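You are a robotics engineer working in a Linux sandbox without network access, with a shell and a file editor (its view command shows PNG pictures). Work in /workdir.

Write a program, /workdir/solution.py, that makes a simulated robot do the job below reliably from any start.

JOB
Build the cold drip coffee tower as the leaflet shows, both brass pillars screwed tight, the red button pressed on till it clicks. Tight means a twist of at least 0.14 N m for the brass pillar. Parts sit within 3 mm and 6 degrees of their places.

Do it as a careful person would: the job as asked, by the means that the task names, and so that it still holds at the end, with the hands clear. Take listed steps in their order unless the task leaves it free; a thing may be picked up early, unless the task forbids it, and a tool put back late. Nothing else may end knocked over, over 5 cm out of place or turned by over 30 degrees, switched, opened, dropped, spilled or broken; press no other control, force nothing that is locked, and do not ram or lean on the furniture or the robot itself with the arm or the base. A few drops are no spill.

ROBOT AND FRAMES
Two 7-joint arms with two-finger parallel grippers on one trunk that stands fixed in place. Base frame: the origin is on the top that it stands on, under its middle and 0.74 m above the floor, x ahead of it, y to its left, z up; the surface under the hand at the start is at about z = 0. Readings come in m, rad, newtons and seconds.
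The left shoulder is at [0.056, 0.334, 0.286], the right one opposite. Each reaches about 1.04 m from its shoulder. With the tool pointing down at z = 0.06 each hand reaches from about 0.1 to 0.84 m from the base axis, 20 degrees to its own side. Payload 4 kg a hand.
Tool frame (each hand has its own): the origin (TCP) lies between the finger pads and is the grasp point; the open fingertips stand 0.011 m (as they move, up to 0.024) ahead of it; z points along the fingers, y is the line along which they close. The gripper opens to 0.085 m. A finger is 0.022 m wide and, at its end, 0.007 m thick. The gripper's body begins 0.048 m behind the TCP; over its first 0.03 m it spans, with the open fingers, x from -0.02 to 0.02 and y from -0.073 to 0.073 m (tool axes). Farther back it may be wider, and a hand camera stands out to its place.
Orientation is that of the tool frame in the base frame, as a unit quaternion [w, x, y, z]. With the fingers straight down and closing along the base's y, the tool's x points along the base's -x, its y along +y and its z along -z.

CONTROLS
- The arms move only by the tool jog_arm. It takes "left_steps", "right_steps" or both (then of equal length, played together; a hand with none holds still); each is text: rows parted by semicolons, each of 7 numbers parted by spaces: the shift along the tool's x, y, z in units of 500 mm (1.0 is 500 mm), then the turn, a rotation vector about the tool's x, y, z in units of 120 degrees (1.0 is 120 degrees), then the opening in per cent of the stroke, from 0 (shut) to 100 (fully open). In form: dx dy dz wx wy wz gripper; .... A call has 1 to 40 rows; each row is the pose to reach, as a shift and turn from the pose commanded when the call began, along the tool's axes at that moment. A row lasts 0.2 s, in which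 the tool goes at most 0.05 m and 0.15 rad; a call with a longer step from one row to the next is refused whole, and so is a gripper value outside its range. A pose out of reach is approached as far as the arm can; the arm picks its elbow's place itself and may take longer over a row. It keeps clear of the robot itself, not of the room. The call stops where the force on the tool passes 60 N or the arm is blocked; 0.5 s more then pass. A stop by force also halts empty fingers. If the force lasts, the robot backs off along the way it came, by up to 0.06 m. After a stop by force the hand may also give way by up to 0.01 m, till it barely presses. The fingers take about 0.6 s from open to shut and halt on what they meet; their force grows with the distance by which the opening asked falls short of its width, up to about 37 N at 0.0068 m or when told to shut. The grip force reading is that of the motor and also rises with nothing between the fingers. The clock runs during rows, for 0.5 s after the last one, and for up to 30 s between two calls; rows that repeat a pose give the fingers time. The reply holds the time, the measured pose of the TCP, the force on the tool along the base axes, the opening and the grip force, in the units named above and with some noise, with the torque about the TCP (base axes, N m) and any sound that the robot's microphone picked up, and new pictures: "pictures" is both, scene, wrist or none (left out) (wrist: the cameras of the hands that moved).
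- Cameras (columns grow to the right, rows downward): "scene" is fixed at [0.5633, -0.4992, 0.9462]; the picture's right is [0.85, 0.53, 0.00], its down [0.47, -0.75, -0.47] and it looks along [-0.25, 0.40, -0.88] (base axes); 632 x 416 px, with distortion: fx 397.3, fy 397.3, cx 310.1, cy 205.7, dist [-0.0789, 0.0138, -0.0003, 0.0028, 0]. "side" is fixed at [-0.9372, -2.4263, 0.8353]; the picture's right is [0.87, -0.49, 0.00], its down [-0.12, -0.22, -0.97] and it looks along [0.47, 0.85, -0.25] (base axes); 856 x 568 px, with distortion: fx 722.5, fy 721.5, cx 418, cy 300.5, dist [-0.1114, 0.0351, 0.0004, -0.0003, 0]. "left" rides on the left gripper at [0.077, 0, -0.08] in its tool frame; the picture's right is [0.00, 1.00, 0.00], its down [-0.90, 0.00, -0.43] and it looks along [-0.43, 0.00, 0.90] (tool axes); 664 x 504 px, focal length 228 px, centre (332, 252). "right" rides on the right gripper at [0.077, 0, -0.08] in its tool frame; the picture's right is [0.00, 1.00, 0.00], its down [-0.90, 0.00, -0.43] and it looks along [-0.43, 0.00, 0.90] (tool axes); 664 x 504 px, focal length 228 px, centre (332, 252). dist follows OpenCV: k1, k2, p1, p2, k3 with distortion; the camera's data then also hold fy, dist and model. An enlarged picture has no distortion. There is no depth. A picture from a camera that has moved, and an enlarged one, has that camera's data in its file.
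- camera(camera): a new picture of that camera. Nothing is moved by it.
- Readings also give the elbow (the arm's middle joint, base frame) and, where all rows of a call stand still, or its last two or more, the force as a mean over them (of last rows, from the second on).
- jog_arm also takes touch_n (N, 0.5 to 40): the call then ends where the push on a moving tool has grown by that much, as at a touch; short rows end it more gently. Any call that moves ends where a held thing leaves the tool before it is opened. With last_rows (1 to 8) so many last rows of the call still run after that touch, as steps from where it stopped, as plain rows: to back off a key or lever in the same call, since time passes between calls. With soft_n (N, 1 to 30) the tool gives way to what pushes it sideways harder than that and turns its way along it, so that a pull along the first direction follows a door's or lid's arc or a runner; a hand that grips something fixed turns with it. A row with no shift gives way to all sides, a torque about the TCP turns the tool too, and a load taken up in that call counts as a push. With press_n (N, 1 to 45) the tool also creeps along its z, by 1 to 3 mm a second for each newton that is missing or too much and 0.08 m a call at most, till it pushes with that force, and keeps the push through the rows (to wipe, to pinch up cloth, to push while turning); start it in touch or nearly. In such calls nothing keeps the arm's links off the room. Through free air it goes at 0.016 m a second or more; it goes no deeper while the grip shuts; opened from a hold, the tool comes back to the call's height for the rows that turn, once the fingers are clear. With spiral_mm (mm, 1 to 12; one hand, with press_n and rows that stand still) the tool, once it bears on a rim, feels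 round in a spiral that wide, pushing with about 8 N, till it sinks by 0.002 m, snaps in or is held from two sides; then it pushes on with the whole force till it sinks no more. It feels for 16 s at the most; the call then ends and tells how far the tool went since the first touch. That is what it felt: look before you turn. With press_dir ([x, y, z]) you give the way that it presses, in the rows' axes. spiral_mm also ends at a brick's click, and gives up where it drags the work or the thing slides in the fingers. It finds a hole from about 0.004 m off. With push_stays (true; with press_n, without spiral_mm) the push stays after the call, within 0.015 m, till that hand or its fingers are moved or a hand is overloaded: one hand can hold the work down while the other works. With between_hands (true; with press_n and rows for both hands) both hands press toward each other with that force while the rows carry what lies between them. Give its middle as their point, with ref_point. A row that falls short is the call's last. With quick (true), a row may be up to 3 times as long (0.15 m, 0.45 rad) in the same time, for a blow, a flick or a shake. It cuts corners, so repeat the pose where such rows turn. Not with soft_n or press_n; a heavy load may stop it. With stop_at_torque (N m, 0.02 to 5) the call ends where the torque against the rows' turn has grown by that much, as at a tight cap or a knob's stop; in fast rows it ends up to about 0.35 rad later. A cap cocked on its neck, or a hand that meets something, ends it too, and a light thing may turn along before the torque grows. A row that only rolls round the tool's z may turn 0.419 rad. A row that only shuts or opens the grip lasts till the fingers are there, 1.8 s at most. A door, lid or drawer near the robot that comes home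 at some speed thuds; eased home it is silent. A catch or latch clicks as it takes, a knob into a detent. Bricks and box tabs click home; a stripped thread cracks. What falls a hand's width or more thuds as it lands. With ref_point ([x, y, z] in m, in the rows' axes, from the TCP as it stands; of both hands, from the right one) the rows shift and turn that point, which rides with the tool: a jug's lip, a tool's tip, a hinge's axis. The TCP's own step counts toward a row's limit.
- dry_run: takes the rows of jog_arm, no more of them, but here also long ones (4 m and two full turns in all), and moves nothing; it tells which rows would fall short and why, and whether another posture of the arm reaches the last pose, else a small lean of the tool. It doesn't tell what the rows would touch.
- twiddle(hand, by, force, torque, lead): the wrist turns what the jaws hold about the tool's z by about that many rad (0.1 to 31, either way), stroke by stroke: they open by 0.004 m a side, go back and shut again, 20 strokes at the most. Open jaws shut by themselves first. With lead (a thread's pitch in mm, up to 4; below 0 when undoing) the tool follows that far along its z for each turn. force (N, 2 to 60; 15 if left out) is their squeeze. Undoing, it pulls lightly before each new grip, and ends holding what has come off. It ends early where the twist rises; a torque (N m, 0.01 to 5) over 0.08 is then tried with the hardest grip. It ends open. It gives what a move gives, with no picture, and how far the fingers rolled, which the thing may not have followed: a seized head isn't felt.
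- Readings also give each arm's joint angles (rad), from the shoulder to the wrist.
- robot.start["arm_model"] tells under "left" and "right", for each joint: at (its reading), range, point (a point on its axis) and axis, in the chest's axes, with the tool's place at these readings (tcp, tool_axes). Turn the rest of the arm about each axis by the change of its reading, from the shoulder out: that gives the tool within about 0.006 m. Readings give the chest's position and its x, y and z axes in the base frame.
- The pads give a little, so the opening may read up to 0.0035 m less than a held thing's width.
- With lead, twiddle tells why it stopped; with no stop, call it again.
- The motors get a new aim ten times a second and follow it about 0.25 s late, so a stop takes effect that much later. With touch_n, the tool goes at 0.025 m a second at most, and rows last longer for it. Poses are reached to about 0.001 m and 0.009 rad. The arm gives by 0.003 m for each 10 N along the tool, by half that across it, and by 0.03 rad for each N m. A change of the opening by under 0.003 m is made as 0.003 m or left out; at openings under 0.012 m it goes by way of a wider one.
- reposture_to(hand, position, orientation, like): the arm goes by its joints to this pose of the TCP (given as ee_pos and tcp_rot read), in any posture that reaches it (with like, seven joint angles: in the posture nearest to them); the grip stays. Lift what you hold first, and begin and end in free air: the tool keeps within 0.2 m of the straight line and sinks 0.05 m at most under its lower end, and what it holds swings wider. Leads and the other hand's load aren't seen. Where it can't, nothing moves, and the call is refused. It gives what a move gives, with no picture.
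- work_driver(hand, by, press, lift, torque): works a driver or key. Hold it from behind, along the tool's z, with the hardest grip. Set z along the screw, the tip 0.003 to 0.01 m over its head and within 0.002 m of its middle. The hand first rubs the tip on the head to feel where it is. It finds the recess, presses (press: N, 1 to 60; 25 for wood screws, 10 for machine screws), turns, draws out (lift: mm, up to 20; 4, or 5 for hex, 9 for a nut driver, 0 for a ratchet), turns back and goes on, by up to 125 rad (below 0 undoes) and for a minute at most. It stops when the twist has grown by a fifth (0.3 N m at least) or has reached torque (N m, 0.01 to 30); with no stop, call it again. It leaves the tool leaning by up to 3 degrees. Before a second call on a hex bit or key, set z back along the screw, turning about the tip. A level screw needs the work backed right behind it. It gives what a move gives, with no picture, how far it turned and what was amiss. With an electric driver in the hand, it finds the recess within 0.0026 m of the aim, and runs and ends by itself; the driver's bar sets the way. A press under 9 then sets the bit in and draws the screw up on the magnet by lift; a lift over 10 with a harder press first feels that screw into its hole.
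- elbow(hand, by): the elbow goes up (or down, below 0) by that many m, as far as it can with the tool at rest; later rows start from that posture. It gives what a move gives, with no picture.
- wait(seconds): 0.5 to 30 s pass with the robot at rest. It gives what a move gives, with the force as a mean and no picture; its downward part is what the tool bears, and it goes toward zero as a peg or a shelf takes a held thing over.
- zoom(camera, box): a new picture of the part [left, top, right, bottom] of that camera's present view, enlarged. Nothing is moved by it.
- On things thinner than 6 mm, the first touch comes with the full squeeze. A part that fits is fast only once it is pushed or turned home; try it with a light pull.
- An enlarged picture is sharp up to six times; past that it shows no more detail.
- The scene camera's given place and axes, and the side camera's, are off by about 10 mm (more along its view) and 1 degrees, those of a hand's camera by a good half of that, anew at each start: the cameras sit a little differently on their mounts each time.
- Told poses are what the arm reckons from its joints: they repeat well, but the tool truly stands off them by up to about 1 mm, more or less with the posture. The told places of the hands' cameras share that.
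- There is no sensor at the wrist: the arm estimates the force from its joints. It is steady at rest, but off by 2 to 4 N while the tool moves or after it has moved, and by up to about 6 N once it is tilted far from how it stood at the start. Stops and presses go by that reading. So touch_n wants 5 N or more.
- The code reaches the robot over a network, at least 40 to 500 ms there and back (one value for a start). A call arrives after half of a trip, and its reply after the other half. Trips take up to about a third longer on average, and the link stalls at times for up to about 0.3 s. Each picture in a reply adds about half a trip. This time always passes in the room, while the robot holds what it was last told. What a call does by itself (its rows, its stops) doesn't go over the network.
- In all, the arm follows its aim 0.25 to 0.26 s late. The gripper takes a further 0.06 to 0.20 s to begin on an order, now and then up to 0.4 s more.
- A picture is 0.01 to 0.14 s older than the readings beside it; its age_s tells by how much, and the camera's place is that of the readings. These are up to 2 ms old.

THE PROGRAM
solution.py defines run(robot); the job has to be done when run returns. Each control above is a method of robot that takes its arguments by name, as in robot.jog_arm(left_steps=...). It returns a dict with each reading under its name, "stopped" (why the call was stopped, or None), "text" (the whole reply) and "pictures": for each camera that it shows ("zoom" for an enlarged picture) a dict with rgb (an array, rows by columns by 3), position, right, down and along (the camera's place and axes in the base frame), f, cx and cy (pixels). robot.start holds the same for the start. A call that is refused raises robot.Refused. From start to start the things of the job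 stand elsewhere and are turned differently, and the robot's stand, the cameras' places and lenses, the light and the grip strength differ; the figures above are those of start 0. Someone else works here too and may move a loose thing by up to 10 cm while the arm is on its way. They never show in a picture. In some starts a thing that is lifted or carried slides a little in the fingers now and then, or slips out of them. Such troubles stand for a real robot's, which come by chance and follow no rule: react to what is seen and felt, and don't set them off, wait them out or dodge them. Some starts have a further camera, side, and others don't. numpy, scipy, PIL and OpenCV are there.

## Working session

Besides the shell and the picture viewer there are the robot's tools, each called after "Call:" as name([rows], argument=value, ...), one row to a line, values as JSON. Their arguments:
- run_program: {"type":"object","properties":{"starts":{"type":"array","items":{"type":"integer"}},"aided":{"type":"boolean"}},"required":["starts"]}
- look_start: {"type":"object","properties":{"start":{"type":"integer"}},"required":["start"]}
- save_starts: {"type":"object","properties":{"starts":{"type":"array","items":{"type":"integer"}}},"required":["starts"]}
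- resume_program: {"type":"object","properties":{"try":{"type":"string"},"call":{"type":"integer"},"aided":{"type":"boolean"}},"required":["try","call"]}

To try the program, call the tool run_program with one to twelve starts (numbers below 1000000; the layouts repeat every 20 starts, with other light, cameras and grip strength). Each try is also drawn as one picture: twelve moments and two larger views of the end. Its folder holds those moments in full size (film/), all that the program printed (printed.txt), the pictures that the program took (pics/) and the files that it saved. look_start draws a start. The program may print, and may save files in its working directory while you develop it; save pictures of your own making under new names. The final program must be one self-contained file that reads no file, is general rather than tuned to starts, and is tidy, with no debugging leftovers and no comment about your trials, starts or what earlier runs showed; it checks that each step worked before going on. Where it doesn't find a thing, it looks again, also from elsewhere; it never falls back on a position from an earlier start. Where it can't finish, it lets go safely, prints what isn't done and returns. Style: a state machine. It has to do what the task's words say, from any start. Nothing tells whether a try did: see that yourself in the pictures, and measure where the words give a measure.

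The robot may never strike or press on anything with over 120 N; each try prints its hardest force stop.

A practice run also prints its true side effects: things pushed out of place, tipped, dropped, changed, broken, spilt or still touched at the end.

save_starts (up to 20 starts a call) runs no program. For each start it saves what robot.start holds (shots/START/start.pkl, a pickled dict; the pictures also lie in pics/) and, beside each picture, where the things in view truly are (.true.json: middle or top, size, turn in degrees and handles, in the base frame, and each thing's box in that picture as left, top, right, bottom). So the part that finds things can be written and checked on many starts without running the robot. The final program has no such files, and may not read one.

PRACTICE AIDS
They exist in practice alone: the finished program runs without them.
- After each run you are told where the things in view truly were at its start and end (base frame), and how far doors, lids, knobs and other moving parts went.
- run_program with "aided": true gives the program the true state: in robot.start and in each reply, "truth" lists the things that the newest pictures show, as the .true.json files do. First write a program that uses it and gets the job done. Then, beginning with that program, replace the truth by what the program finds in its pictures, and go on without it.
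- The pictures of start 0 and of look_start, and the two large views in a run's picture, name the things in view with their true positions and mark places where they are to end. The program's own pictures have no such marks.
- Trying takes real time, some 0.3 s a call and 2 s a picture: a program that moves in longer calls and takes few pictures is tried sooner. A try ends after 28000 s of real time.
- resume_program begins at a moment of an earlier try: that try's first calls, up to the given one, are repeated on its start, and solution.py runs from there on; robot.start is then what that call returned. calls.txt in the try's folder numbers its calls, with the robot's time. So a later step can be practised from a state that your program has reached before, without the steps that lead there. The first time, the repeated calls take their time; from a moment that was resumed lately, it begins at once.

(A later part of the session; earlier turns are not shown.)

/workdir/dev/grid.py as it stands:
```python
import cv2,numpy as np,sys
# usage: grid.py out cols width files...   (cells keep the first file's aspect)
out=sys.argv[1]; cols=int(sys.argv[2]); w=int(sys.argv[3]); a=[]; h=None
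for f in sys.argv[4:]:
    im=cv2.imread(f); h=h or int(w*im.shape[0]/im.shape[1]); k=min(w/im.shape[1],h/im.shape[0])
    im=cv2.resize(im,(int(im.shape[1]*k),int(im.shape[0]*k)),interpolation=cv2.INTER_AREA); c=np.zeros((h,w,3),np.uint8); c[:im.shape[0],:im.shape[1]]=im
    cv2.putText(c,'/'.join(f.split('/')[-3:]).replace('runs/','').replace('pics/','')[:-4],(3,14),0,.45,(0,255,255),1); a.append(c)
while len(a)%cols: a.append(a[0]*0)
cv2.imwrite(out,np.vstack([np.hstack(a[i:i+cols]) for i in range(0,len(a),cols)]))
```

```bash
cd /workdir; cat src/m_job*; cat dev/tail_log.py dev/mock.py dev/lg.sh dev/ev.sh dev/sub.py
```

```text
# ------------------------------------------------------------ state machine

TRIES_A_STEP = 8
TIGHT = 0.2


class State(enum.Enum):
    (SURVEY, CHOOSE, SEARCH, APPROACH, LOCATE, PICK, CARRY, SET_DOWN, ALIGN, INSERT, SCREW, CLICK, RELEASE, VERIFY,
     RECOVER, FINISH, DONE) = range(17)


class Builder:
    """Builds the tower. Each state is the method of its name, which returns the next state."""

    def __init__(self, robot):
        self.robot, self.scene = robot, Scene()
        self.arms = right, left = Arm(robot, "right"), Arm(robot, "left")
        right.other, left.other = left, right
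        self.lookout = Lookout(self.arms, self.scene)
        self.arm, self.step, self.tries = right, None, 0
        self.part = self.plan = self.seat = self.placing = self.gate = self.last_seen = None

    def run(self):
        state = State.SURVEY
        while state is not State.DONE:
            try:
                state = getattr(self, state.name.lower())()
            except (Trouble, self.robot.Refused) as trouble:
                print(f"{self.step.name if self.step else 'start'}, {state.name.lower()}: {trouble}")
                self.tries += 1
                state = (State.DONE if state is State.FINISH else
                         State.RECOVER if self.tries < TRIES_A_STEP and self.step else State.FINISH)

    # ........................................................ getting the part

    def survey(self):
        """Looks over the whole table."""
        for arm in self.arms:
            arm.calibrate_camera()
            arm.go(arm.aim.lifted(max(0, 0.34 - arm.aim.p[2])))
        self.lookout.survey()
        if not self.scene.tower:
            raise Trouble("the base is not to be seen")
        return State.CHOOSE

    def choose(self):
        """Takes up the leaflet's next step."""
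        step = next((step for step in STEPS if step.name not in self.scene.tower), None)
        if step is None:
            return State.FINISH
        if step is not self.step:
            self.step, self.tries, self.last_seen = step, 0, None
        parts = [thing for thing in self.scene.loose if thing.kind == step.kind]
        if not parts:
            return State.SEARCH
        self.part = min(parts, key=lambda part: norm(part.middle - self.scene.tower["base"].middle))
        return State.APPROACH

    def search(self):
        """Looks for the part, whose place is not known."""
        thing = self.lookout.find_anew(self.step.kind, self.last_seen)
        self.last_seen = None
        if not thing:
            self.tries += 2
            raise Trouble("it is nowhere to be seen")
        self.scene.add(thing)
        return State.CHOOSE

    def approach(self):
        """Chooses the arm and the grip, and brings the hand over the part."""
        part, spot = self.part, np.mean(self.scene.spots(self.step), axis=0)
        arms = self.arms[::-1] if part.middle[1] > self.scene.tower["base"].pose.p[1] else self.arms
        if part.pose.tilt > 0.6:
            raise Trouble("it has fallen over")
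        for leans, arm, parked in itertools.product(LEANS, arms, (False, True)):
            if not grips(self.scene.room(arm, part, alone=True), part, leans):
                continue
            self.lookout.park(arm.other) if parked else self.lookout.watch(arm.other, spot)
            room = self.scene.room(arm)
            for plan in grips(self.scene.room(arm, part), part, leans):
                grasp = part.pose * plan.hold
                rows = room.route(drawn_back(grasp, TRAVEL_HEIGHT), plan.opening, [grasp])
                if rows:
                    self.arm, self.plan = arm, plan
                    arm.travel(rows, plan.opening)
                    return State.LOCATE
        raise Trouble("neither hand can get at it")

    def locate(self):
        """Looks from close by where the part and its neighbours are now."""
        self.last_seen = self.part.middle
        return State.APPROACH if self.lookout.recheck(self.arm, self.part) else State.PICK

    def pick(self):
        """Closes the fingers on the part and lifts it."""
        arm, part, grip = self.arm, self.part, GRIPS[self.part.kind]
        arm.go(drawn_back(part.pose * self.plan.hold, part.top + 0.012))
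        views, others = [arm.look(part.middle, part.shape.size + 0.005)], self.scene.things(part)
        seen = fit(part, views, leeway_of([0.002, 0.002, 0.0007], 0.02 * (part.pose.tilt > 0.01),
                                          0.02 * (not part.shape.round)), others)
        if evidence(seen, views, others) < LIKELY:
            raise Trouble("it is not under the hand")
        part.pose = seen.pose
        grasp = part.pose * self.plan.hold
        arm.settle(drawn_back(grasp, part.top + 0.008))
        arm.go(grasp, step=0.005, touch_n=12)
        arm.grip((grip.width - grip.squeeze) * MM)
        if not -4.5 < arm.opening / MM - grip.width < 2:
            raise Trouble(f"the fingers closed to {arm.opening / MM:.0f} mm, not on it")
        held = arm.pose.inverse() * part.pose
        self.scene.loose.remove(part)
        arm.load = part.at(held.moved(-EY * held.apply(UP * grip.tips * MM)[1]))
        arm.go(arm.aim.lifted(0.04), step=0.015)
        return State.CARRY

    # ..................................................... putting it in place

    def carry(self):
        """Brings the part over the tower, a little aside so that the camera sees where it is to go."""
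        arm, lookout = self.arm, self.lookout
        lookout.measure_load(arm)
        self.seat = self.scene.seated(self.step, self.scene.spots(self.step))
        rows = self.way_to_tower() or lookout.park(arm.other) and self.way_to_tower()
        if not rows:
            return State.SET_DOWN
        arm.travel(rows)
        lookout.watch(arm.other, np.mean(self.scene.spots(self.step), axis=0))
        return State.ALIGN

    def set_down(self):
        """Stands the part on a free place of the table, to take it anew from above."""
        arm, room = self.arm, self.scene.room(self.arm)
        for place in free_places(self.scene, arm, arm.held):
            for hand in placings(room, upright(place)):
                rows = room.route(hand.lifted(0.01 + SLIDE), arm.opening, [hand])
                if rows:
                    self.placing = hand * arm.load.pose
                    arm.travel(rows)
                    self.lookout.measure_load(arm)
                    hand = self.placing * arm.load.pose.inverse()
                    arm.go(hand.lifted(arm.aim.p[2] - hand.p[2]))
                    arm.lower(hand.p[2] - 0.003)
                    self.scene.add(self.part.at(self.placing))
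                    self.let_go(TRAVEL_HEIGHT)
                    self.tries += 1
                    return State.CHOOSE
        raise Trouble("the hand finds no way to put it down")

    def align(self):
        """Measures the mates, brings the part just over them and measures how it sits in the fingers."""
        arm, step, lookout = self.arm, self.step, self.lookout
        lookout.measure_load(arm)
        if lookout.track_tower(arm):
            return State.CARRY
        self.seat = self.scene.seated(step, [lookout.measure_mate(arm, mate) for mate in step.mates])
        self.gate = self.seat.lifted(step.guided * MM)
        if step.gate:
            self.gate = Pose(lookout.measure_mate(arm, step.gate) - UP * LID_BORE, self.seat.R)
        hover = self.hand_for(self.gate).lifted(0.008)
        arm.settle(hover.lifted(max(0, arm.aim.p[2] - hover.p[2])), ROW_SHIFT)
        if arm.lower(hover.p[2], 0.005):
            raise Trouble("it met something above its place")
        lookout.measure_load(arm, from_side=True)
        return State.INSERT

    def insert(self):
        """Lowers the part into its place until it bears, and feels for the way in where it bears too soon."""
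        arm, step = self.arm, self.step
        arm.settle(self.hand_for(self.gate).lifted(0.003))
        arm.heard = ""
        if step.gate:
            self.feed(self.hand_for(self.gate).p[2] - 0.008, 0)
            arm.settle(self.hand_for(self.seat).lifted((step.guided + 3) * MM), 0.003)
        end = self.hand_for(self.seat).lifted(step.short * MM)
        lacking = self.lowest_tips() - hand_corners(end, arm.opening)[:, 2].min()
        if lacking < 0:
            self.feed(end.p[2], 0.004)
        elif arm.lower(end.p[2] + lacking):
            raise Trouble("it met the chamber's rim")
        return {"pillar": State.SCREW, "button": State.CLICK}.get(step.kind, State.RELEASE)

    def screw(self):
        """Turns the pillar down its stud until it is tight."""
        arm = self.arm
        arm.load = None
        for _ in range(4):
            if "twist" in (arm.command(self.robot.twiddle, hand=arm.side, by=31, force=20, torque=TIGHT, lead=1.5) or ""):
                break
        arm.asked = arm.opening
        return State.RELEASE

    def click(self):
        """Presses the button onto the rod until it has snapped on."""
        for push in (12, 22, 32):
            self.arm.lower(self.arm.aim.p[2] - 0.006 - 0.0003 * push, touch=push)
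            if "snap" in self.arm.heard:
                return State.RELEASE
        raise Trouble("it doesn't click")

    def release(self):
        """Opens the fingers and draws the hand up and away."""
        self.let_go(max(self.scene.top, self.part.at(self.seat).top) + 0.02)
        return State.VERIFY

    def verify(self):
        """Sees whether the part sits where it should."""
        part = self.part.at(self.seat)
        self.arm.grip(FULL_OPENING)
        seen, sure = self.lookout.inspect(self.arm, part)
        if sure < 0.15 or norm(seen.middle - part.middle) > 0.004:
            self.last_seen = part.middle
            raise Trouble("it doesn't sit in its place")
        if part.kind == "rod":
            part = seen
        elif part.kind not in ("pillar", "finial"):
            part = part.at(Pose([*seen.pose.p[:2], part.pose.p[2]], part.pose.R))
        self.scene.tower[self.step.name] = part
        return State.CHOOSE

    # ....................................................... mishaps, the end

    def recover(self):
        """Draws the hand back, with the part if it still has it."""
        arm = self.arm
        if arm.load and arm.opening > arm.asked + 0.8 * MM:
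            arm.go(arm.aim.lifted(0.04), step=0.01)
            return State.CARRY
        if arm.load:
            self.last_seen, arm.load = arm.held.middle, None
        arm.grip(max(arm.opening, GRIPS[self.step.kind].width * MM + LET_GO))
        arm.go(drawn_back(arm.aim, TRAVEL_HEIGHT))
        return State.CHOOSE

    def finish(self):
        """Clears the hands and tells what is left undone."""
        left = [step.name for step in STEPS if step.name not in self.scene.tower]
        print("Not done: " + ", ".join(left) if left else "The tower is built.")
        for arm in self.arms:
            if not arm.load:
                self.lookout.park(arm)
        return State.DONE

    # ................................................................ helpers

    def way_to_tower(self):
        """Chooses how the hand is to stand at the part's place. Returns the rows that lead near it, if any do."""
        arm, room = self.arm, self.scene.room(self.arm)
        for hand in placings(room, self.seat, self.lowest_tips()):
            over = hand.lifted(self.scene.top + 0.01 + SLIDE - self.seat.p[2])
            ahead, beside = unit(np.cross(over.R[:, 1], UP)), over.R[:, 1]
            for aside in [0.06 * ahead] if self.part.shape.round else [0.03 * ahead + s * beside for s in (0.06, -0.06)]:
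                peek = over.moved(aside)
                rows = room.gap(peek, arm.opening, arm.load) > 0.008 and room.route(peek, arm.opening, [over, hand])
                if rows:
                    self.placing = hand * arm.load.pose
                    return rows
        return None

    def hand_for(self, place):
        """The pose of the hand that has its load at a place, turned about its axis as was planned."""
        spin = wrap(self.placing.yaw - place.yaw)
        if not self.part.shape.round:
            spin = np.pi * round(spin / np.pi)
        return place.turned(UP * spin) * self.arm.load.pose.inverse()

    def lowest_tips(self):
        """How low the finger tips may go: they don't fit into the chamber with the filter."""
        return self.scene.tower["chamber"].top + 1.5 * MM if self.step.kind == "filter" else 0.0

    def feed(self, height, beyond):
        """Lowers the hand to a height, or up to so much farther until its load bears."""
        arm = self.arm
        for _ in range(2):
            if not arm.lower(height - beyond) or arm.pose.p[2] < height + 1.5 * MM:
                return
            arm.jog([arm.aim] * 3, press_n=10, spiral_mm=3)
            if arm.pose.p[2] < height + 1.5 * MM:
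                return
        raise Trouble(f"it stays {(arm.pose.p[2] - height) / MM:.0f} mm above its place")

    def let_go(self, height):
        """Opens the fingers a little and draws them back until their tips are at a height."""
        arm = self.arm
        arm.load = None
        arm.grip(GRIPS[self.step.kind].width * MM + LET_GO)
        arm.go(arm.aim.lifted(max(0, height - hand_corners(arm.aim, arm.opening)[:, 2].min())), step=0.02)


def run(robot):
    Builder(robot).run()
# ======== dev only ========
import pickle, time, traceback, resource
np.set_printoptions(precision=2,suppress=True,linewidth=200)
cv2.setNumThreads(1)
_LOG=open('log.txt','w',buffering=1)
def log(*a): print(*a,file=_LOG)
def _mm(p): return np.round(np.array(p)*1000,1)
def _t(t): return f'{t.kind}{_mm(t.pose.p)} lean{np.round(np.degrees(t.pose.axis[:2]),1)}'+('' if t.shape.round else f' yaw {np.degrees(t.pose.yaw):.1f}')
_KEYS=('time:','chest ','left_','right_','left joints','right joints')
class Rec:
    def __init__(s,r): s.r=r; s.start=r.start; s.Refused=r.Refused; s.calls=[]; s.n=globals().get('CALL0',0); s.g={}; s.t=0; s.save('start',{},r.start)
    def save(s,n,k,o): s.calls.append((s.n,n,k,{**o,'pictures':{c:{a:b for a,b in p.items() if a!='rgb'} for c,p in o.get('pictures',{}).items()}}))
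    def __getattr__(s,n):
        def f(**k):
            s.n+=1
            try: o=getattr(s.r,n)(**k)
            except s.Refused as e: log(f'  #{s.n} {n} REFUSED {e}'); s.calls.append((s.n,n,k,str(e))); raise
            s.save(n,k,o); s.t=o.get('time',s.t)
            side=k.get('hand') or ('left' if 'left_steps' in k else 'right')
            extra=' | '.join(l for l in o['text'].split('\n') if l and not l.startswith(_KEYS)) if n not in('zoom','camera') else ''
            extra=extra.replace('the force on the tool changed by as much as was asked; the commanded pose now lies on the row\'s line, as far along as the tool got','TOUCH')
            opts={a:b for a,b in k.items() if not a.endswith('_steps')}
            if n not in('zoom','camera'):
                gf=o[side+'_gripper_force']
                if s.g.get(side,0)>8 and gf<0.7*s.g[side] and any(a.load for a in _B[0].arms): extra+=f' GRIPDIP {s.g[side]}->{gf}'
                s.g[side]=gf
            if n not in('zoom','camera') and (extra or opts or o['stopped']):
                log(f'  #{s.n} t{s.t} {n} {opts} p{_mm(o[side+"_ee_pos"])} F{o[side+"_wrist_force"]} w{o[side+"_grip_width"]*1000:.1f} g{o[side+"_gripper_force"]} {extra}')
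            return o
        return f
def _ov(v,things,others,focus=None):
    im=(255*np.clip(v.rgb*v.gain/255,0,1)**.7).astype(np.uint8)[:,:,::-1].copy()
    for t in things:
        p,_,w=seen_edges(v,t,[o for o in others if o.shape is not t.shape or norm(o.pose.p-t.pose.p)>.012],focus)
        for (a,b),ww in zip(v.project(t.pose.apply(p))-.5,w): cv2.circle(im,(int(a*16),int(b*16)),20,(0,255,0) if ww>.9 else (255,255,0) if ww>.4 else (255,0,255),-1,cv2.LINE_AA,4)
    return im
_FITS=[]; _PIC=[0]; _pic=Arm.picture
def _picture(s,*a,**k):
    p=_pic(s,*a,**k); _PIC[0]+=1; return p
Arm.picture=_picture; _look=Arm.look
def _lookf(s,*a,**k):
    v=_look(s,*a,**k); v.serial=_PIC[0]-1; v.gain=s.gain; return v
Arm.look=_lookf
def _keep(who,thing,out,views,leeway,others,focus):
    T=lambda t:(t.kind,t.pose.p,t.pose.R)
    _FITS.append(dict(n=_B[0].robot.n,who=who,thing=T(thing),out=T(out),leeway=leeway,others=[T(t) for t in others],focus=focus,views=[(v.serial,v.camera.p,v.camera.R,v.gain,cv2.imencode('.png',np.uint16(np.minimum(v.free,6)*1e4))[1].tobytes()) for v in views]))
_LF=[]; _fit=fit; _B=[]; _DEPTH=[0]
def fit(thing,views,leeway,others=(),focus=None):
    out=_fit(thing,views,leeway,others,focus); import sys; who=sys._getframe(1).f_code.co_name
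    if who not in('near','is_gone'):
        b=_B[0]; d=out.pose.p-thing.pose.p; e=[round(float(evidence(out,[v],others,focus)),2) for v in views]
        if who!='measure_load' or not _LF: _keep(who,thing,out,views,leeway,others,focus)
        if who=='measure_load': _LF.append((out,e,views,others)); return out
        log(f'  fit#{b.robot.n} {who} {_t(out)} d{_mm(d)} tool-d{_mm(d@b.arm.pose.R)} ev{e}')
        cv2.imwrite(f'f{b.robot.n:03d}_{who}_{thing.kind}{len(_DEPTH)}.jpg',np.hstack([_ov(v,[out],others,focus) for v in views]),[1,80]); _DEPTH.append(0)
    return out
def _wrap(cls,name,show):
    g=getattr(cls,name)
    def f(s,*a,**k):
        t0=time.time(); o=g(s,*a,**k); m=show(s,o,a)
        if m: log(m,f'[{time.time()-t0:.0f}s]')
        return o
    setattr(cls,name,f)
_wrap(Search,'best',lambda s,o,a:f'  search {s.kind} {o[1]:.2f} '+(_t(o[0]) if o[0] else ''))
_ml=Lookout.measure_load
def ml(s,arm,**k):
    h=arm.held; _LF.clear(); o=_ml(s,arm,**k); n=arm.held; d=n.pose.p-h.pose.p; N=_B[0].robot.n
    log(f'  load#{N} {_t(n)} tool-d{_mm(d@arm.pose.R)} '+' '.join(f'{(t.pose.p-h.pose.p)[2]*1000:.1f}:{e}' for t,e,_,_ in _LF)+(' SLID' if norm(d)>.003 else ''))
    cv2.imwrite(f'f{N:03d}_load_{n.kind}.jpg',np.hstack([_ov(v,[n],_LF[0][3]) for v in _LF[0][2]]),[1,80]); return o
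Lookout.measure_load=ml
_gone=is_gone
def is_gone(t,v,o):
    r=_gone(t,v,o)
    if r: log('  GONE',_t(t))
    return r
_near=Search.near
def near(s,*a,**k):
    import sys; o=_near(s,*a,**k)
    if sys._getframe(1).f_code.co_name not in('best','<listcomp>'): log(f'  near {o[1]:.2f} {_t(o[0])}')
    return o
Search.near=near
def _snap(b):
    T=lambda t:(t.kind,t.pose.p.tolist(),t.pose.R.tolist()); s=b.scene
    return dict(fixed=[T(t) for t in s.fixed],loose=[T(t) for t in s.loose],tower={k:T(t) for k,t in s.tower.items()},low=s.low.tolist(),high=s.high.tolist(),
                arms=[(a.mount.p.tolist(),a.mount.R.tolist(),np.array(a.gain).tolist(),a.asked,a.aim.p.tolist(),a.aim.R.tolist()) for a in b.arms],call=b.robot.n,arm_model={h:{k:np.array(v).tolist() for k,v in m.items()} for h,m in b.robot.start['arm_model'].items()})
_SNAPS={}
def _state(name):
    g=getattr(Builder,name)
    def f(b):
        if name=='choose' and b.scene.tower:
            _SNAPS[b.robot.n]=_snap(b); pickle.dump(_SNAPS,open('snaps.pkl','wb'))
            if len(b.scene.tower)-1>=globals().get('STOP_AFTER',99): return State.DONE
        if name=='survey' and 'SNAP' in globals():
            T=lambda k,p,R:Thing(k,Pose(p,R)); s=b.scene; s.fixed=[T(*t) for t in SNAP['fixed']]; s.loose=[T(*t) for t in SNAP['loose']]; s.tower={k:T(*t) for k,t in SNAP['tower'].items()}; s.low,s.high=np.array(SNAP['low']),np.array(SNAP['high'])
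            for t in s.loose: s.rest(t)
            for a,m in zip(b.arms,SNAP['arms']): a.mount=Pose(m[0],m[1]); a.gain=np.array(m[2]); a.asked=m[3]; a.elbow_up=True; a.aim=Pose(m[4],m[5]) if len(m)==6 else a.aim
            return State.CHOOSE
        if name not in('choose',): log(f'{"== " if name=="approach" else ""}{name} {b.step.name if b.step else ""} {b.arm.side} #{b.robot.n} t{b.robot.t} real{time.time()-_T0:.0f} cpu{time.process_time():.0f} mb{resource.getrusage(0).ru_maxrss//1000}')
        try: o=g(b)
        except Exception as e: log('  !!',type(e).__name__,e); raise
        if name in('insert','screw','click') and b.arm.load: log('  RESULT',b.step.name,'off',_mm(b.arm.held.pose.p-b.seat.p))
        if name=='approach': log('  plan',b.arm.side,'yaw',round(np.degrees(Pose(R=b.arm.pose.R@POINTING_DOWN).yaw)),'open',round(b.plan.opening*1000),'q',b.arm.posture)
        if name=='pick': log('  grip',round(b.arm.opening*1000,1))
        if name=='carry': log('  yaw',round(np.degrees(Pose(R=b.arm.pose.R@POINTING_DOWN).yaw)),'q',b.arm.posture,'grip',round(b.arm.opening*1000,1))
        return o
    setattr(Builder,name,f)
for _s in State:
    if _s is not State.DONE: _state(_s.name.lower())
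_T0=time.time()
def run(robot):
    r=Rec(robot)
    if 'SNAP' in globals() and 'arm_model' not in r.start: r.start={**r.start,'arm_model':SNAP['arm_model']}
    b=Builder(r); _B.append(b)
    try: b.run()
    except Exception: log(traceback.format_exc()); print(traceback.format_exc()[-600:])
    finally: pickle.dump(r.calls,open('calls.pkl','wb')); pickle.dump(_FITS,open('fits.pkl','wb'))
"""kinematic mock: planning only"""
exec(open('/workdir/dev/common.py').read())
def _q(R): x,y,z,w=Rotation.from_matrix(R).as_quat(); return [w,x,y,z]
class Mock:
    class Refused(Exception): pass
    def __init__(s,start):
        s.start=start; chest=Pose(start['chest position'],np.transpose(start['chest axes']))
        s.ch={h:Chain(start['arm_model'][h],chest) for h in('left','right')}; s.q={h:np.array(start[h+'_joint angles']) for h in s.ch}; s.w={h:start[h+'_grip_width'] for h in s.ch}
        s.P={h:Pose(start[h+'_ee_pos'],Rotation.from_quat(np.roll(start[h+'_tcp_rot'],-1)).as_matrix()) for h in s.ch}; s.rows=0; s.b=None
    def reply(s,text='',stopped=None):
        o=dict(text=text,stopped=stopped)
        for h in s.ch: o.update({h+'_ee_pos':s.P[h].p,h+'_tcp_rot':_q(s.P[h].R),h+'_joint angles':s.q[h],h+'_grip_width':s.w[h],h+'_wrist_force':[0,0,0]})
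        return o
    def jog_arm(s,**k):
        h='left' if 'left_steps' in k else 'right'; R=np.array([r.split() for r in k[h+'_steps'].split(';')],float); s.rows+=len(R)
        assert len(R)<=40; d=np.diff(np.vstack([np.zeros(7),R]),axis=0); assert norm(d[:,:3]).max()*.5<=.0501,'long row'
        P=[s.P[h]*Pose(r[:3]*.5,turn(r[3:6]*np.radians(120))) for r in R]
        assert max(norm(turn_vector(a.R.T@b.R)) for a,b in zip([s.P[h]]+P,P))<=.1501,'long turn'
        Q=s.ch[h].follow(s.q[h],P)
        if Q is None or s.ch[h].margin(Q).min()<0: print('   MOCK: cannot follow',h,None if Q is None else Q[np.argmin(s.ch[h].margin(Q))]); return s.reply(stopped='mock')
        s.q[h],s.P[h]=Q[-1],P[-1]; w=R[-1,6]/100*FULL_OPENING; b=s.b
        s.w[h]=max(w,b.held_width(h))
        return {**s.reply(),'heard':'snap'}
    def twiddle(s,hand,**k): s.w[hand]=.028; return s.reply('twist torque',stopped='the twist at the wrist rose to the torque asked for')
    def elbow(s,hand,by):
        Q=s.ch[hand].postures(s.P[hand]); Q=Q[norm(Q-s.q[hand])<3]; z=s.ch[hand].forward(Q)[0][:,3,2]; s.q[hand]=Q[np.argmax(z-.001*norm(Q-s.q[hand]))]; return s.reply()
def load_scene(b,S):
    T=lambda k,p,R:Thing(k,Pose(p,R)); s=b.scene; s.fixed=[T(*t) for t in S['fixed']]; s.loose=[T(*t) for t in S['loose']]; s.tower={k:T(*t) for k,t in S['tower'].items()}; s.low,s.high=np.array(S['low']),np.array(S['high']); [s.rest(t) for t in s.loose]
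def mocked(run,n=None):
    S=list(pickle.load(open(f'/workdir/runs/{run}/snaps.pkl','rb')).values()); S=S[0] if n is None else [s for s in S if len(s['tower'])-1==n][0]
    C=[c[3] for c in pickle.load(open(f'/workdir/runs/{run}/calls.pkl','rb')) if c[0]<=S['call'] and isinstance(c[3],dict) and 'left_tcp_rot' in c[3]]
    m=Mock({**C[-1],'arm_model':S['arm_model']}); b=Builder(m); m.b=b; load_scene(b,S)
    for a in b.arms: a.elbow_up=True
    b.held_width=lambda h: b.plan.width if hasattr(b.plan,'width') and b.arm.side==h else GRIPS[b.step.kind].width*MM if b.step and b.arm.side==h and b.plan else 0
    return b
Arm.look=lambda *a,**k:None
Arm.lower=lambda s,height,step=.002,touch=7:bool(s.go(s.aim.lifted(height+(.004 if step==.002 else 0)-s.aim.p[2])))
fit=lambda t,*a,**k:t
evidence=lambda *a,**k:1
Lookout.recheck=lambda *a:False
Lookout.track_tower=lambda *a:False
Lookout.measure_load=lambda *a,**k:None
Lookout.measure_mate=lambda s,arm,m:s.scene.tower[m.step].pose.apply(m.focus[0])
Lookout.inspect=lambda s,arm,p:(p,1)

def _logged(name):
    g=getattr(Builder,name)
    def f(b):
        t0=time.process_time(); o=g(b); dt=time.process_time()-t0
        if name in('approach','carry','set_down','recover','search') and globals().get('VERBOSE',1):
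            print(f'  {name} {b.step.name} {b.arm.side} yaw {np.degrees(Pose(R=shortest_turn(b.arm.pose.axis,-UP)@b.arm.pose.R@POINTING_DOWN).yaw):.0f} lean {np.degrees(np.pi-b.arm.pose.tilt):.0f} -> {o.name} [{dt:.1f}s]')
        return o
    setattr(Builder,name,f)
for _s in State:
    if _s is not State.DONE: _logged(_s.name.lower())
#!/bin/sh
# lg.sh RUN : compact log
grep -v '^  search' /workdir/runs/$1/log.txt | grep -v '^locate\|^release\|^pick\|^insert\|^align\|^verify\|^carry\|  grip \|touch_n.: 12}.*g[0-9.]* $\|touch_n.: 7.0}.*g[0-9.]* $' | sed 's/lean\[0\. 0\.\] //; s/stopped in row //; s/ (\(left\|right\) hand)//; s/  */ /g' | cut -c1-${2:-210}
#!/bin/sh
# ev.sh RUN : only the notable events
grep -n '!!\|GRIPDIP\|SLID\|GONE\|spiral\|^set_down\|^search\|^recover\|REFUSED\|Traceback\|Error\|heard: [^s]' /workdir/runs/$1/log.txt | sed 's/lean\[0\. 0\.\] //; s/stopped in row //; s/ (\(left\|right\) hand)//; s/  */ /g' | cut -c1-${2:-200}
def sub(f,*pairs):
    f=f if f[0]=='/' else '/workdir/'+f; s=open(f).read()
    for a,b in zip(pairs[::2],pairs[1::2]):
        assert s.count(a)==1,(f,s.count(a),a); s=s.replace(a,b)
    open(f,'w').write(s)
def between(f,a,b,new):
    f=f if f[0]=='/' else '/workdir/'+f; s=open(f).read(); i=s.index(a); j=s.index(b,i) if b else len(s); open(f,'w').write(s[:i]+new+s[j:])
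```

```bash
cd /workdir; grep -h -B3 -A3 'twiddle' runs/019_start{5,9,16,2}/log.txt runs/017_start0/log.txt | grep 'twiddle\|RESULT\|inspect' | cut -c1-330; ls runs | tail -30; df -h /workdir | tail -1
```

```text
  RESULT first pillar off [-0.2  0.4  4.5]
  #157 t357.1 twiddle {'hand': 'left', 'by': 31, 'force': 20, 'torque': 0.2, 'lead': 1.5} p[346.2  73.2 164.3] F[0.8, -0.3, -2.4] w27.7 g0.1 fingers rolled: 17.802 | strokes: 6
  #158 t406.7 twiddle {'hand': 'left', 'by': 31, 'force': 20, 'torque': 0.2, 'lead': 1.5} p[346.1  73.2 162.9] F[0.3, 0.1, -0.7] w27.7 g0.0 fingers rolled: 7.4 | strokes: 5 | stopped: the twist at the wrist rose to the torque asked for
  RESULT second pillar off [0.2 0.6 5.5]
  #186 t508.9 twiddle {'hand': 'left', 'by': 31, 'force': 20, 'torque': 0.2, 'lead': 1.5} p[234.2 104.2 163.7] F[-0.1, -0.2, -0.4] w27.7 g0.0 fingers rolled: 16.232 | strokes: 6
  #187 t560.8 twiddle {'hand': 'left', 'by': 31, 'force': 20, 'torque': 0.2, 'lead': 1.5} p[234.2 103.4 161.5] F[-1.0, 0.9, -0.6] w26.6 g0.1 fingers rolled: 8.762 | strokes: 5 | stopped: the twist at the wrist rose to the torque asked for
  RESULT first pillar off [-0.3 -0.   5.1]
  #159 t394.4 twiddle {'hand': 'left', 'by': 31, 'force': 20, 'torque': 0.2, 'lead': 1.5} p[382.1  36.8 162.8] F[1.4, 0.1, -1.8] w28.1 g0.0 fingers rolled: 17.453 | strokes: 6
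  #160 t446.3 twiddle {'hand': 'left', 'by': 31, 'force': 20, 'torque': 0.2, 'lead': 1.5} p[381.   34.7 161.2] F[0.1, -0.2, -0.9] w28.1 g0.0 fingers rolled: 8.046 | strokes: 5 | stopped: the twist at the wrist rose to the torque asked for
  RESULT second pillar off [-1.   0.6  4.9]
  #188 t553.2 twiddle {'hand': 'left', 'by': 31, 'force': 20, 'torque': 0.2, 'lead': 1.5} p[266.3  48.7 164.2] F[-0.2, -0.4, -0.6] w28.1 g0.1 fingers rolled: 15.708 | strokes: 6
  #189 t621.9 twiddle {'hand': 'left', 'by': 31, 'force': 20, 'torque': 0.2, 'lead': 1.5} p[266.7  49.5 162.4] F[-0.8, -0.8, -1.3] w28.1 g0.1 fingers rolled: 9.652 | strokes: 7 | stopped: the twist at the wrist rose to the torque asked for
  RESULT first pillar off [ 0.3 -0.6  5.2]
  #169 t380.4 twiddle {'hand': 'left', 'by': 31, 'force': 20, 'torque': 0.2, 'lead': 1.5} p[295.9   5.8 164. ] F[-0.1, -0.6, 0.6] w28.0 g0.0 fingers rolled: 16.057 | strokes: 6
  #170 t433.8 twiddle {'hand': 'left', 'by': 31, 'force': 20, 'torque': 0.2, 'lead': 1.5} p[296.7   5.1 163.1] F[0.2, 1.2, -0.9] w28.0 g0.0 fingers rolled: 8.954 | strokes: 5 | stopped: the twist at the wrist rose to the torque asked for
  RESULT second pillar off [ 0.3 -0.8  4.6]
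  #197 t538.0 twiddle {'hand': 'left', 'by': 31, 'force': 20, 'torque': 0.2, 'lead': 1.5} p[296.  121.8 165. ] F[-0.8, -0.8, -0.4] w28.0 g0.0 fingers rolled: 15.184 | strokes: 6
  #198 t610.0 twiddle {'hand': 'left', 'by': 31, 'force': 20, 'torque': 0.2, 'lead': 1.5} p[295.4 122.3 163.8] F[-0.4, 0.1, -0.6] w28.0 g0.1 fingers rolled: 10.105 | strokes: 7 | stopped: the twist at the wrist rose to the torque asked for
  RESULT first pillar off [-0.1 -0.4  5.3]
  #165 t507.9 twiddle {'hand': 'left', 'by': 31, 'force': 20, 'torque': 0.2, 'lead': 1.5} p[130.8  49.2 163.1] F[0.0, 0.1, 1.7] w28.2 g0.1 fingers rolled: 17.802 | strokes: 6
  #166 t568.7 twiddle {'hand': 'left', 'by': 31, 'force': 20, 'torque': 0.2, 'lead': 1.5} p[130.5  50.3 161.1] F[0.3, 2.1, 0.4] w28.2 g0.1 fingers rolled: 10.472 | strokes: 6
  #167 t608.2 twiddle {'hand': 'left', 'by': 31, 'force': 20, 'torque': 0.2, 'lead': 1.5} p[131.2  50.1 161.7] F[1.5, 0.9, -0.2] w28.2 g0.1 fingers rolled: 3.019 | strokes: 4 | stopped: the twist at the wrist rose to the torque asked for
  RESULT second pillar off [ 0.1 -0.4  5. ]
  #196 t719.7 twiddle {'hand': 'left', 'by': 31, 'force': 20, 'torque': 0.2, 'lead': 1.5} p[246.3  52.7 165.5] F[-1.9, 1.4, 0.5] w28.2 g0.0 fingers rolled: 15.184 | strokes: 6
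  #197 t781.3 twiddle {'hand': 'left', 'by': 31, 'force': 20, 'torque': 0.2, 'lead': 1.5} p[246.   52.4 163. ] F[-1.2, 0.9, 0.1] w28.2 g0.1 fingers rolled: 9.25 | strokes: 7
  #198 t817.2 twiddle {'hand': 'left', 'by': 31, 'force': 20, 'torque': 0.2, 'lead': 1.5} p[246.2  52.6 162.5] F[0.8, 0.2, 2.3] w28.2 g0.0 fingers rolled: 2.391 | strokes: 4 | stopped: the twist at the wrist rose to the torque asked for
007_start16
007_start3
008_start0
008_start2
008_start3
009_start0
009_start2
010_start23
010_start25
010_start27
012_start1
012_start35
013_start0
014_start0
015_start0
016_start0
017_start0
018_start0
019_start1
019_start10
019_start11
019_start16
019_start2
019_start3
019_start4
019_start5
019_start6
019_start7
019_start8
019_start9
/dev/vda        252G  2.8G   79G   4% /
```

```bash
cd /workdir; sh dev/lg.sh 019_start16 200 | sed -n '/== approach rod/,$p' | head -70; cat dev/dims2.py | head -50; cat dev/common.py
```

```text
== approach rod right #428 t992.8 real2564
 plan right yaw -150 open 29 q [-2.4 -0.55 -1.98 2.01 -0.62 0.99 1.26]
 near 0.48 rod[ 409.4 -340.3 7.9] lean[0. 0.]
 fit#433 pick rod[ 411.3 -339.3 7.9] d[ 1.9 1. -0.1] tool-d[2.1 0.1 0.1] ev[0.56]
 load#438 rod[ 410.8 -340. 39.1] lean[0.7 0.6] tool-d[-1.2 0.3 9.1] -0.1:[0.34] -5.1:[0.56] -9.1:[0.58] -17.1:[0.42] SLID
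 yaw -40 q [-1.83 -0.42 -2.4 1.4 -0.3 1.43 1.86] grip 5.2
 load#440 rod[340.7 25.1 240.2] lean[-0.2 -0.2] tool-d[0. 0. 0.] -0.0:[0.27] -2.1:[0.26] -11.4:[0.09] -18.8:[0.11]
 fit#441 track_tower deck[296. 63.5 173.9] yaw 89.9 d[-0.2 0.2 -0.2] tool-d[0.3 0. 0.2] ev[0.51]
 fit#442 measure_mate seat[295.3 63.3 159.7] d[-0.1 -0.2 0. ] tool-d[-0. -0.3 -0. ] ev[0.75]
 fit#446 side_view deck[295. 64.3 173.7] yaw 89.9 d[-0.9 0.8 -0.3] tool-d[ 1.2 -0. 0.3] ev[0.61]
 load#446 rod[293.6 63.2 209. ] lean[0.5 0.1] tool-d[ 1.4 -0.7 -1.3] 1.4:[0.23, 0.23] -6.1:[0.13, 0.35] -10.0:[0.1, 0.27] -17.8:[0.06, 0.28]
 #448 t1025.1 jog_arm {'touch_n': 7.0} p[296.2 62.4 264.2] F[0.9, 0.3, 1.2] w5.2 g22.0 9: TOUCH
 #449 t1030.4 jog_arm {'press_n': 10, 'spiral_mm': 3} p[296.8 60.1 236.2] F[2.0, 0.4, 1.0] w5.2 g22.5 the right tool went since the first touch: [0.0005, -0.0025, -0.0279] | 3: it sank and bears again
 RESULT rod off [ 1.2 -2.7 -6.7]
 fit#454 side_view deck[294.2 64.8 173.9] yaw 89.9 d[-1.8 1.3 -0. ] tool-d[ 2.2 -0.2 0. ] ev[0.65]
 fit#454 inspect rod[294.8 62. 174.1] lean[-0.6 0.8] d[-0.5 -1.3 2.9] tool-d[-0.4 -1.3 -2.9] ev[0.33, 0.27]
== approach tank right #454 t1035.1 real2658
 plan right yaw -80 open 82 q [-2.37 -0.26 -2.01 2.29 -0.34 0.78 2.33]
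 near 0.68 tank[ 312.8 -355.5 7.9] lean[0. 0.]
 fit#459 pick tank[ 312.7 -355.2 7.9] d[-0.2 0.3 -0.1] tool-d[ 0.3 -0.1 0.1] ev[0.68]
 load#464 tank[ 312.4 -355.5 47. ] lean[-0. -0.] tool-d[0. 0. 0.] 0.2:[0.61] -0.1:[0.62] -7.0:[0.18] -18.1:[0.11]
 yaw 0 q [-1.9 -0.5 -2.49 1.2 -0.29 1.53 2.49] grip 57.6
 load#466 tank[355.2 64.4 293. ] lean[0.1 0. ] tool-d[0. 0. 0.] -0.4:[0.41] -1.3:[0.31] -6.0:[0.15] -17.7:[0.04]
 fit#467 track_tower deck[294.8 63.2 173.8] yaw 90.1 d[-1.2 -0.3 -0.1] tool-d[ 1.2 -0.3 0.1] ev[0.54]
 fit#468 measure_mate seat[293.6 63.1 159.5] d[-0.7 -0.1 -0. ] tool-d[ 0.7 -0.1 0. ] ev[0.61]
 fit#473 side_view deck[293.8 64.2 173.7] yaw 90.1 d[-1. 1. -0.1] tool-d[1. 1. 0.1] ev[0.51]
 load#473 tank[292.8 62.6 208.1] lean[-0.1 -0. ] tool-d[ 0.7 -0.4 -0.6] 0.6:[0.58, 0.44] 0.6:[0.58, 0.44] -13.1:[0.2, 0.08] -21.2:[0.26, 0.08]
 #475 t1070.9 jog_arm {'touch_n': 7.0} p[294.2 64.3 223.2] F[-0.4, -0.5, 0.9] w57.6 g24.2 11: TOUCH
 RESULT tank off [-0.3 0.8 0.2]
 fit#480 side_view deck[293.9 64.2 173.7] yaw 90.1 d[-0.9 1. -0.1] tool-d[0.9 1. 0.1] ev[0.56]
 fit#480 inspect tank[293.5 63.5 185.3] lean[-0.2 -0.1] d[-0.1 0.4 -0.5] tool-d[0.1 0.4 0.5] ev[0.72, 0.57]
== approach lid right #480 t1075.2 real2752
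 plan right yaw -50 open 44 q [-1.99 -0.7 -2.34 1.55 -0.54 1.12 2.04]
 near 0.61 lid[427.9 -2.5 0. ] lean[0. 0.]
 fit#486 pick lid[427.6 -2.2 -0.1] d[-0.3 0.2 -0.1] tool-d[ 0.4 -0.1 0.1] ev[0.39]
 load#491 lid[427.3 -2.1 39.8] lean[ 0. -0.] tool-d[0. 0. 0.] 0.1:[0.23] -0.5:[0.29] -9.0:[0.06] -17.7:[0.04]
 yaw 0 q [-1.85 -0.5 -2.43 1.21 -0.32 1.53 2.51] grip 19.6
 load#493 lid[353.2 63.4 293.3] lean[-0.4 0.1] tool-d[0. 0. 0.] -0.2:[0.25] -1.6:[0.27] -7.6:[0.06] -18.3:[0.04]
 fit#494 track_tower deck[294.9 63.2 173.7] yaw 90.1 d[ 0.1 -0. -0.1] tool-d[-0.1 -0. 0.1] ev[0.5]
 fit#495 measure_mate tank[293.4 63.7 185.6] d[-0.2 0.1 -0.1] tool-d[0.2 0.1 0.1] ev[0.71]
 fit#496 measure_mate rod[296.7 61.4 173.9] lean[-0.6 0.8] d[ 3. -0.3 0. ] tool-d[-3. -0.4 0. ] ev[0.71]
 fit#500 side_view deck[293.5 63.9 173.6] yaw 90.1 d[-1.4 0.7 -0.1] tool-d[1.4 0.7 0.1] ev[0.51]
 load#500 lid[295.2 62.2 261.5] lean[ 0.1 -0.2] tool-d[ 0.4 -0.4 -0.3] 0.3:[0.35, 0.59] 0.3:[0.35, 0.59] -8.9:[0.08, -0.0] -19.5:[0.02, 0.02]
 #504 t1112.7 jog_arm {'touch_n': 7.0} p[293.4 63.9 261.5] F[-0.2, 0.6, 1.0] w19.6 g24.5 8: TOUCH
 RESULT lid off [-0.7 -0.1 0.9]
 fit#509 side_view deck[293.6 64. 173.6] yaw 90.1 d[-1.2 0.8 -0.1] tool-d[1.2 0.8 0.1] ev[0.51]
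 fit#509 inspect lid[293. 62.9 224.5] lean[0.5 0.7] d[-0.4 -0.8 -0.1] tool-d[ 0.4 -0.8 0.1] ev[0.62, 0.54]
== approach button right #509 t1117.5 real2854
 plan right yaw -50 open 40 q [-2.33 -0.62 -2.15 1.81 -0.6 1.05 2.68]
 near 0.69 button[ 468.7 -242.7 8. ] lean[0. 0.]
 fit#514 pick button[ 468.6 -242.6 8. ] d[-0.1 0. -0. ] tool-d[ 0.1 -0.1 0. ] ev[0.77]
 load#519 button[ 468.5 -242.7 48.2] lean[ 0. -0.] tool-d[0. 0. 0.] -0.3:[0.7] -0.9:[0.64] -11.1:[0.21] -15.7:[0.11]
 yaw 0 q [-1.8 -0.52 -2.34 1.24 -0.37 1.52 2.56] grip 15.6
 load#521 button[352.5 62.8 294.2] lean[ 0.2 -0.1] tool-d[0. 0. 0.] -0.5:[0.46] -1.7:[0.46] -11.6:[0.2] -14.5:[0.12]
 fit#522 track_tower deck[295.1 63.4 173.6] yaw 90.1 d[ 0.2 0.2 -0.1] tool-d[-0.2 0.2 0.1] ev[0.48]
 fit#523 measure_mate rod[293.8 62.2 173.8] lean[-0.6 0.8] d[-0.1 0.3 -0. ] tool-d[0.1 0.3 0. ] ev[0.71]
 fit#528 side_view deck[293.6 64.1 173.6] yaw 90.1 d[-1.4 0.7 -0. ] tool-d[1.4 0.7 0. ] ev[0.51]
 load#528 button[292.1 63.2 267. ] lean[-0.4 -0. ] tool-d[ 1.1 -0.3 -0.3] 0.3:[0.41, 0.2] 0.2:[0.38, 0.25] -10.5:[0.17, 0.1] -17.3:[-0.0, 0.04]
 RESULT button off [-0.4 -0.2 -0.8]
click button right #532 t1149.4 real2919
 #533 t1151.6 jog_arm {'touch_n': 12} p[294.4 64.4 275.1] F[2.0, -0.4, 0.8] w15.6 g18.4 heard: snap | 5: TOUCH
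 RESULT button off [ 0.5 0.8 -3.8]
 fit#538 side_view deck[293.6 64.1 173.6] yaw 90.1 d[-1.5 0.7 -0. ] tool-d[1.5 0.7 0. ] ev[0.5]
 fit#538 inspect button[293.5 63.4 247.3] lean[-0.5 0.3] d[ 0.5 -0. -4. ] tool-d[-0.5 -0. 4. ] ev[0.76, 0.51]
 !! Trouble it doesn't sit in its place
recover button right #538 t1155.7 real2941
search button right #540 t1159.2 real2943
 !! Trouble it is nowhere to be seen
recover button right #567 t1195.7 real3013
search button right #569 t1199.3 real3016
exec(open('dev/dims.py').read())
import re
M={
'filter':('008_start0','0,0,a,0,17,b,17,c,s,c,s,d,e,d,6,f,6,g,h,44,0,44',dict(a=16,b=1,c=3.2,s=2.4,d=32,e=5.2,f=33,g=43,h=5.2)),
'spreader':('008_start2','0,5,i,5,i,0,a,0,r,b,r,c,23,c,23,d,e,14,0,14',dict(i=13.5,a=16.5,r=17.8,b=1.5,c=6,d=13,e=22)),
'chamber':('008_start2','0,0,a,0,r,b,r,c,26,c,26,d,21,d,21,52,i,52,i,4,0,4',dict(a=18.6,r=20.5,b=2,c=14,d=18,i=18.5)),
'finial':('007_start3','0,14,i,14,i,k,j,0,a,0,9,b,9,c,d,e,f,23,0,23',dict(i=4.35,k=1,j=5.3,a=8.5,b=.5,c=13.6,d=8,e=19,f=3)),
'seat':('007_start16','0,0,a,0,n,b,n,c,e,c,r,f,r,g,27,g,27,h,u,h,u,v,w,40,4.2,40,3.2,38.5,3.2,20,0,20',dict(a=3,n=5,b=2,c=12,e=19.3,r=20.6,f=13.5,g=22.2,h=26.2,u=10,v=39,w=9)),
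'tank':('007_start16','20,0,a,0,29,b,29,46,i,46,i,4,h,4,h,0,20,0',dict(a=27,b=2,i=26.8,h=10.8)),
'lid':('007_start16','12,p,i,p,i,0,a,0,r,b,r,c,29,c,29,d,u,d,u,v,w,20.5,4.4,20.5,3.4,19.5,3.4,p+1,j,p,12,p',dict(p=6.5,i=23,a=24.5,r=25.9,b=1.5,c=7,d=10.5,u=10,v=19.5,w=9,j=4.2)),
'button':('008_start0','0,10,i,10,i,k,j,0,8,0,8,a,b,c,d,e,d,f,g,16,0,16',dict(i=2.7,k=1,j=3.6,a=8.7,b=6.6,c=10.3,d=7.8,e=12,f=14.2,g=6.1)),
'collar':('007_start0','12,0,a,0,r,b,r,c,23,c,23,d,e,14,i,14,i,0,12,0',dict(a=16.5,r=17.8,b=1.5,c=6,d=13,e=22,i=6.9)),
'pillar':('007_start3','0,18,i,18,i,k,j,0,9,0,9,a,b,c,4,c,4,d,e,87,0,87',dict(i=4.35,k=1,j=5.3,a=66.2,b=8.4,c=66.8,d=86,e=3.1)),
'rod':('008_start0','0,0,a,0,r,b,r,c,d,85,0,85',dict(a=1.6,r=2.55,b=1,c=84,d=1.6)),
'coaster':('007_start3','0,0,a,0,29,b,29,9,i,9,j,c,0,c',dict(a=28,b=1,i=26,j=25.5,c=6.2)),
'carafe':('007_start0','0,0,a,0,b,c,b,d,28,e,28,f,g,h,g,56,i,56,i,50,25.5,37,25.5,9,22.7,4,0,4',dict(a=23.5,b=24.5,c=1,d=5,e=8.7,f=36.8,g=21.5,h=50,i=18.8)),
}
ims=[]
for kind in sys.argv[1:]:
    run,ol,par=M[kind]; d='runs/'+run
    build=lambda **k: Shape(Lathe(*eval(ol,{},k)),clear=SHAPES[kind].clear)
    SHAPES['_']=build(**par); COLOURS['_']=COLOURS[kind]
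    P={w:pic(f'{d}/{kind}_{w}.png') for w in('own','side','under')}
    arms=P['own']['arms']; hs=min(arms,key=lambda h:norm(np.array(arms[h]['p'])+np.array(arms[h]['R'])@HAND_CAMERA.p-P['own']['position'])); os_=[h for h in arms if h!=hs][0]
    T=lambda w,h:Pose(P[w]['arms'][h]['p'],P[w]['arms'][h]['R']); W=arms[hs]['w']
    V={'own':View(P['own'],mount_of(d,hs),W)}
    for w in('side','under'):
        V[w]=View(P[w],mount_of(d,os_),FULL_OPENING,1.,[T(w,hs).apply(b) for b in gripper_blocks(W)[:2]] if w=='side' and 0 else ())
    at=lambda w,z:T(w,hs)*Pose((0,0,z),np.diag([1,-1,-1.]))
    best=[]
    for z in np.arange(.02,.12,.004):
        t=fit(Thing('_',at('side',z)),[V['side']],leeway_of([.0015,.0015,.002]))
        p,tg,wt=seen_edges(V['side'],t)
        if len(p)>5:
            uv,nm=image_normals(V['side'],t.pose.apply(p),tg@t.pose.R.T); best.append((edge_response(V['side'].edge_tensor(1),uv[None],nm)[0]@wt/wt.sum(),T('side',hs).local(t.pose.p)[2]))
    z=max(best)[1]
    G=[[fit(Thing('_',at(w,z)),[V[w]],leeway_of(.001,.01)).pose,[V[w]],leeway_of(.001,.01)[:,:5]] for w in V]
    print(kind,round(z*1000,1),end=': '); new=refine(build,par,G,widths=(1,.7,.5,.4,.3,.3,.25),sig={k:.6 for k in par})
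    for g in G:
        im=overlay(g[1][0],[Thing('_',g[0])],gam=.55); c=g[1][0].project(Thing('_',g[0]).middle); r=int(min(240,SHAPES['_'].size/g[1][0].pixel_size(g[0].p)*1.15))
        ims.append(cv2.resize(cv2.getRectSubPix(im,(2*r,2*r),tuple(map(float,c))),(320,320),interpolation=cv2.INTER_AREA))
sheet(ims,6,'/tmp/g.png')
import sys,glob,json,pickle,os,time
for _f in sorted(glob.glob('/workdir/src/*.py')): exec(compile(open(_f).read(),_f,'exec'))
np.set_printoptions(precision=3,suppress=True,linewidth=170)
def pic(f):
    j=json.load(open(f[:-3]+'json')); j['rgb']=cv2.imread(f)[:,:,::-1]
    if isinstance(j['right'],dict): j['arms']=dict(right=j['right'],left=j['left']); j['right']=np.cross(j['down'],j['along'])
    return j
def mstr(m): return np.r_[m.p*1000,np.degrees(turn_vector(m.R))]
_M={}
def mount_of(d,side):
    if (d,side) not in _M: _M[d,side]=calibrate([View(pic(f'{d}/pics/000_{side}.png')),View(pic(f'{d}/cal_{side}.png'))])[0]
    return _M[d,side]
def truth(s):
    return list({(t['name'],tuple(t['centre'])):t for f in glob.glob(f'/workdir/shots/{s%20}/pics/*.true.json') for t in json.load(open(f))['things']}.values())
def overlay(v,things,others=(),gam=.7,k=1):
    im=(255*np.clip(v.rgb/255,0,1)**gam).astype(np.uint8)[:,:,::-1].copy()
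    if k!=1: im=cv2.resize(im,None,fx=k,fy=k,interpolation=cv2.INTER_CUBIC)
    for t in things:
        p,_,w=seen_edges(v,t,[o for o in others if o is not t])
        for (a,b),ww in zip(v.project(t.pose.apply(p))*k-.5,w):
            cv2.circle(im,(int(a*16),int(b*16)),14,(0,255,0) if ww>.9 else (255,255,0) if ww>.4 else (255,0,255),-1,cv2.LINE_AA,4)
    return im
def sheet(ims,cols,out='/workdir/dev/t.png'):
    ims=list(ims)
    while len(ims)%cols: ims.append(ims[0]*0)
    cv2.imwrite(out,np.vstack([np.hstack(ims[i:i+cols]) for i in range(0,len(ims),cols)]))
def pstr(p): return f'{p.p*1000} tilt {np.degrees(p.axis[:2])} yaw {np.degrees(p.yaw):.2f}'
KIND={'drip tower base':'base','cork coaster':'coaster','glass carafe':'carafe','carafe collar':'collar','walnut deck':'deck','pillar finial':'finial','amber coffee chamber':'chamber','stem filter':'filter','drip spreader':'spreader','drip valve seat':'seat','valve rod':'rod','blue water tank':'tank','tank lid':'lid','brass pillar':'pillar'}
def true_things(s):
    out=[]
    for t in truth(s):
        k=KIND.get(t['name'],'button'); th=Thing(k,upright(np.array(t['centre'])-SHAPES[k].middle,np.radians(t['yaw']))); th.tilt=t['tilt']; out.append(th)
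    return out
def survey006(st):
    d=f'runs/006_start{st}/pics'; V=[]
    for side,z in(('right','001'),('left','002')):
        m=calibrate([View(pic(f'{d}/000_{side}.png')),View(pic(f'{d}/{z}_zoom.png'))])[0]
        g=white_balance(View(pic(f'{d}/000_{side}.png'),m)); V+=[View(pic(f),m,gain=g,robot_blocks=COLS) for f in sorted(glob.glob(f'{d}/0*_{side}.png'))]
    return V
def topview(V,z=0.008,x=(-.05,.8),y=(-.65,.75),res=.001):
    g=np.stack(np.meshgrid(np.arange(x[1],x[0],-res),np.arange(y[1],y[0],-res),[z],indexing='ij'),-1)[:,:,0]; acc=0;n=0
    for v in V:
        uv=v.project(g); w=(v.shows(uv)&~v.hides(g)&(v.camera.local(g)[...,2]>.05))/norm(g-v.camera.p)**14
        acc=acc+sample(v.rgb,uv)*w[...,None]; n=n+w
    im=(255*(acc/(n[...,None]+1e-9)/255)**.7).astype(np.uint8)[:,:,::-1].copy()
    for a in np.arange(-.6,.8,.1):
        r,c=int((x[1]-a)/res),int((y[1]-a)/res); cv2.line(im,(0,r),(9999,r),(255,0,255),1); cv2.line(im,(c,0),(c,9999),(255,0,255),1); cv2.putText(im,f'{a:.1f}',(c,10),0,.4,(0,0,255)); cv2.putText(im,f'{a:.1f}',(0,r),0,.4,(0,0,255))
    return im

COLS=[np.concatenate([swept((r,z),np.arange(12)*np.pi/6) for z in (z0,z0+.05)])+[x,y,0] for x,y,r,h in((.056,.334,.05,.35),(.056,-.334,.05,.35),(0,0,.06,.1)) for z0 in np.arange(0,h,.05)]
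```

```bash
cd /workdir; python3 dev/dims2.py rod; python3 dev/grid.py /tmp/h.png 2 800 runs/019_start16/f433_pick* runs/019_start16/f438_load* runs/019_start16/f440_load* runs/019_start16/f446_load*
```

```text
rod 23.4: a=1.52(0.12)  r=2.67(0.03)  b=0.77(0.15)  c=84.00(0.60)  d=1.60(0.60)
```

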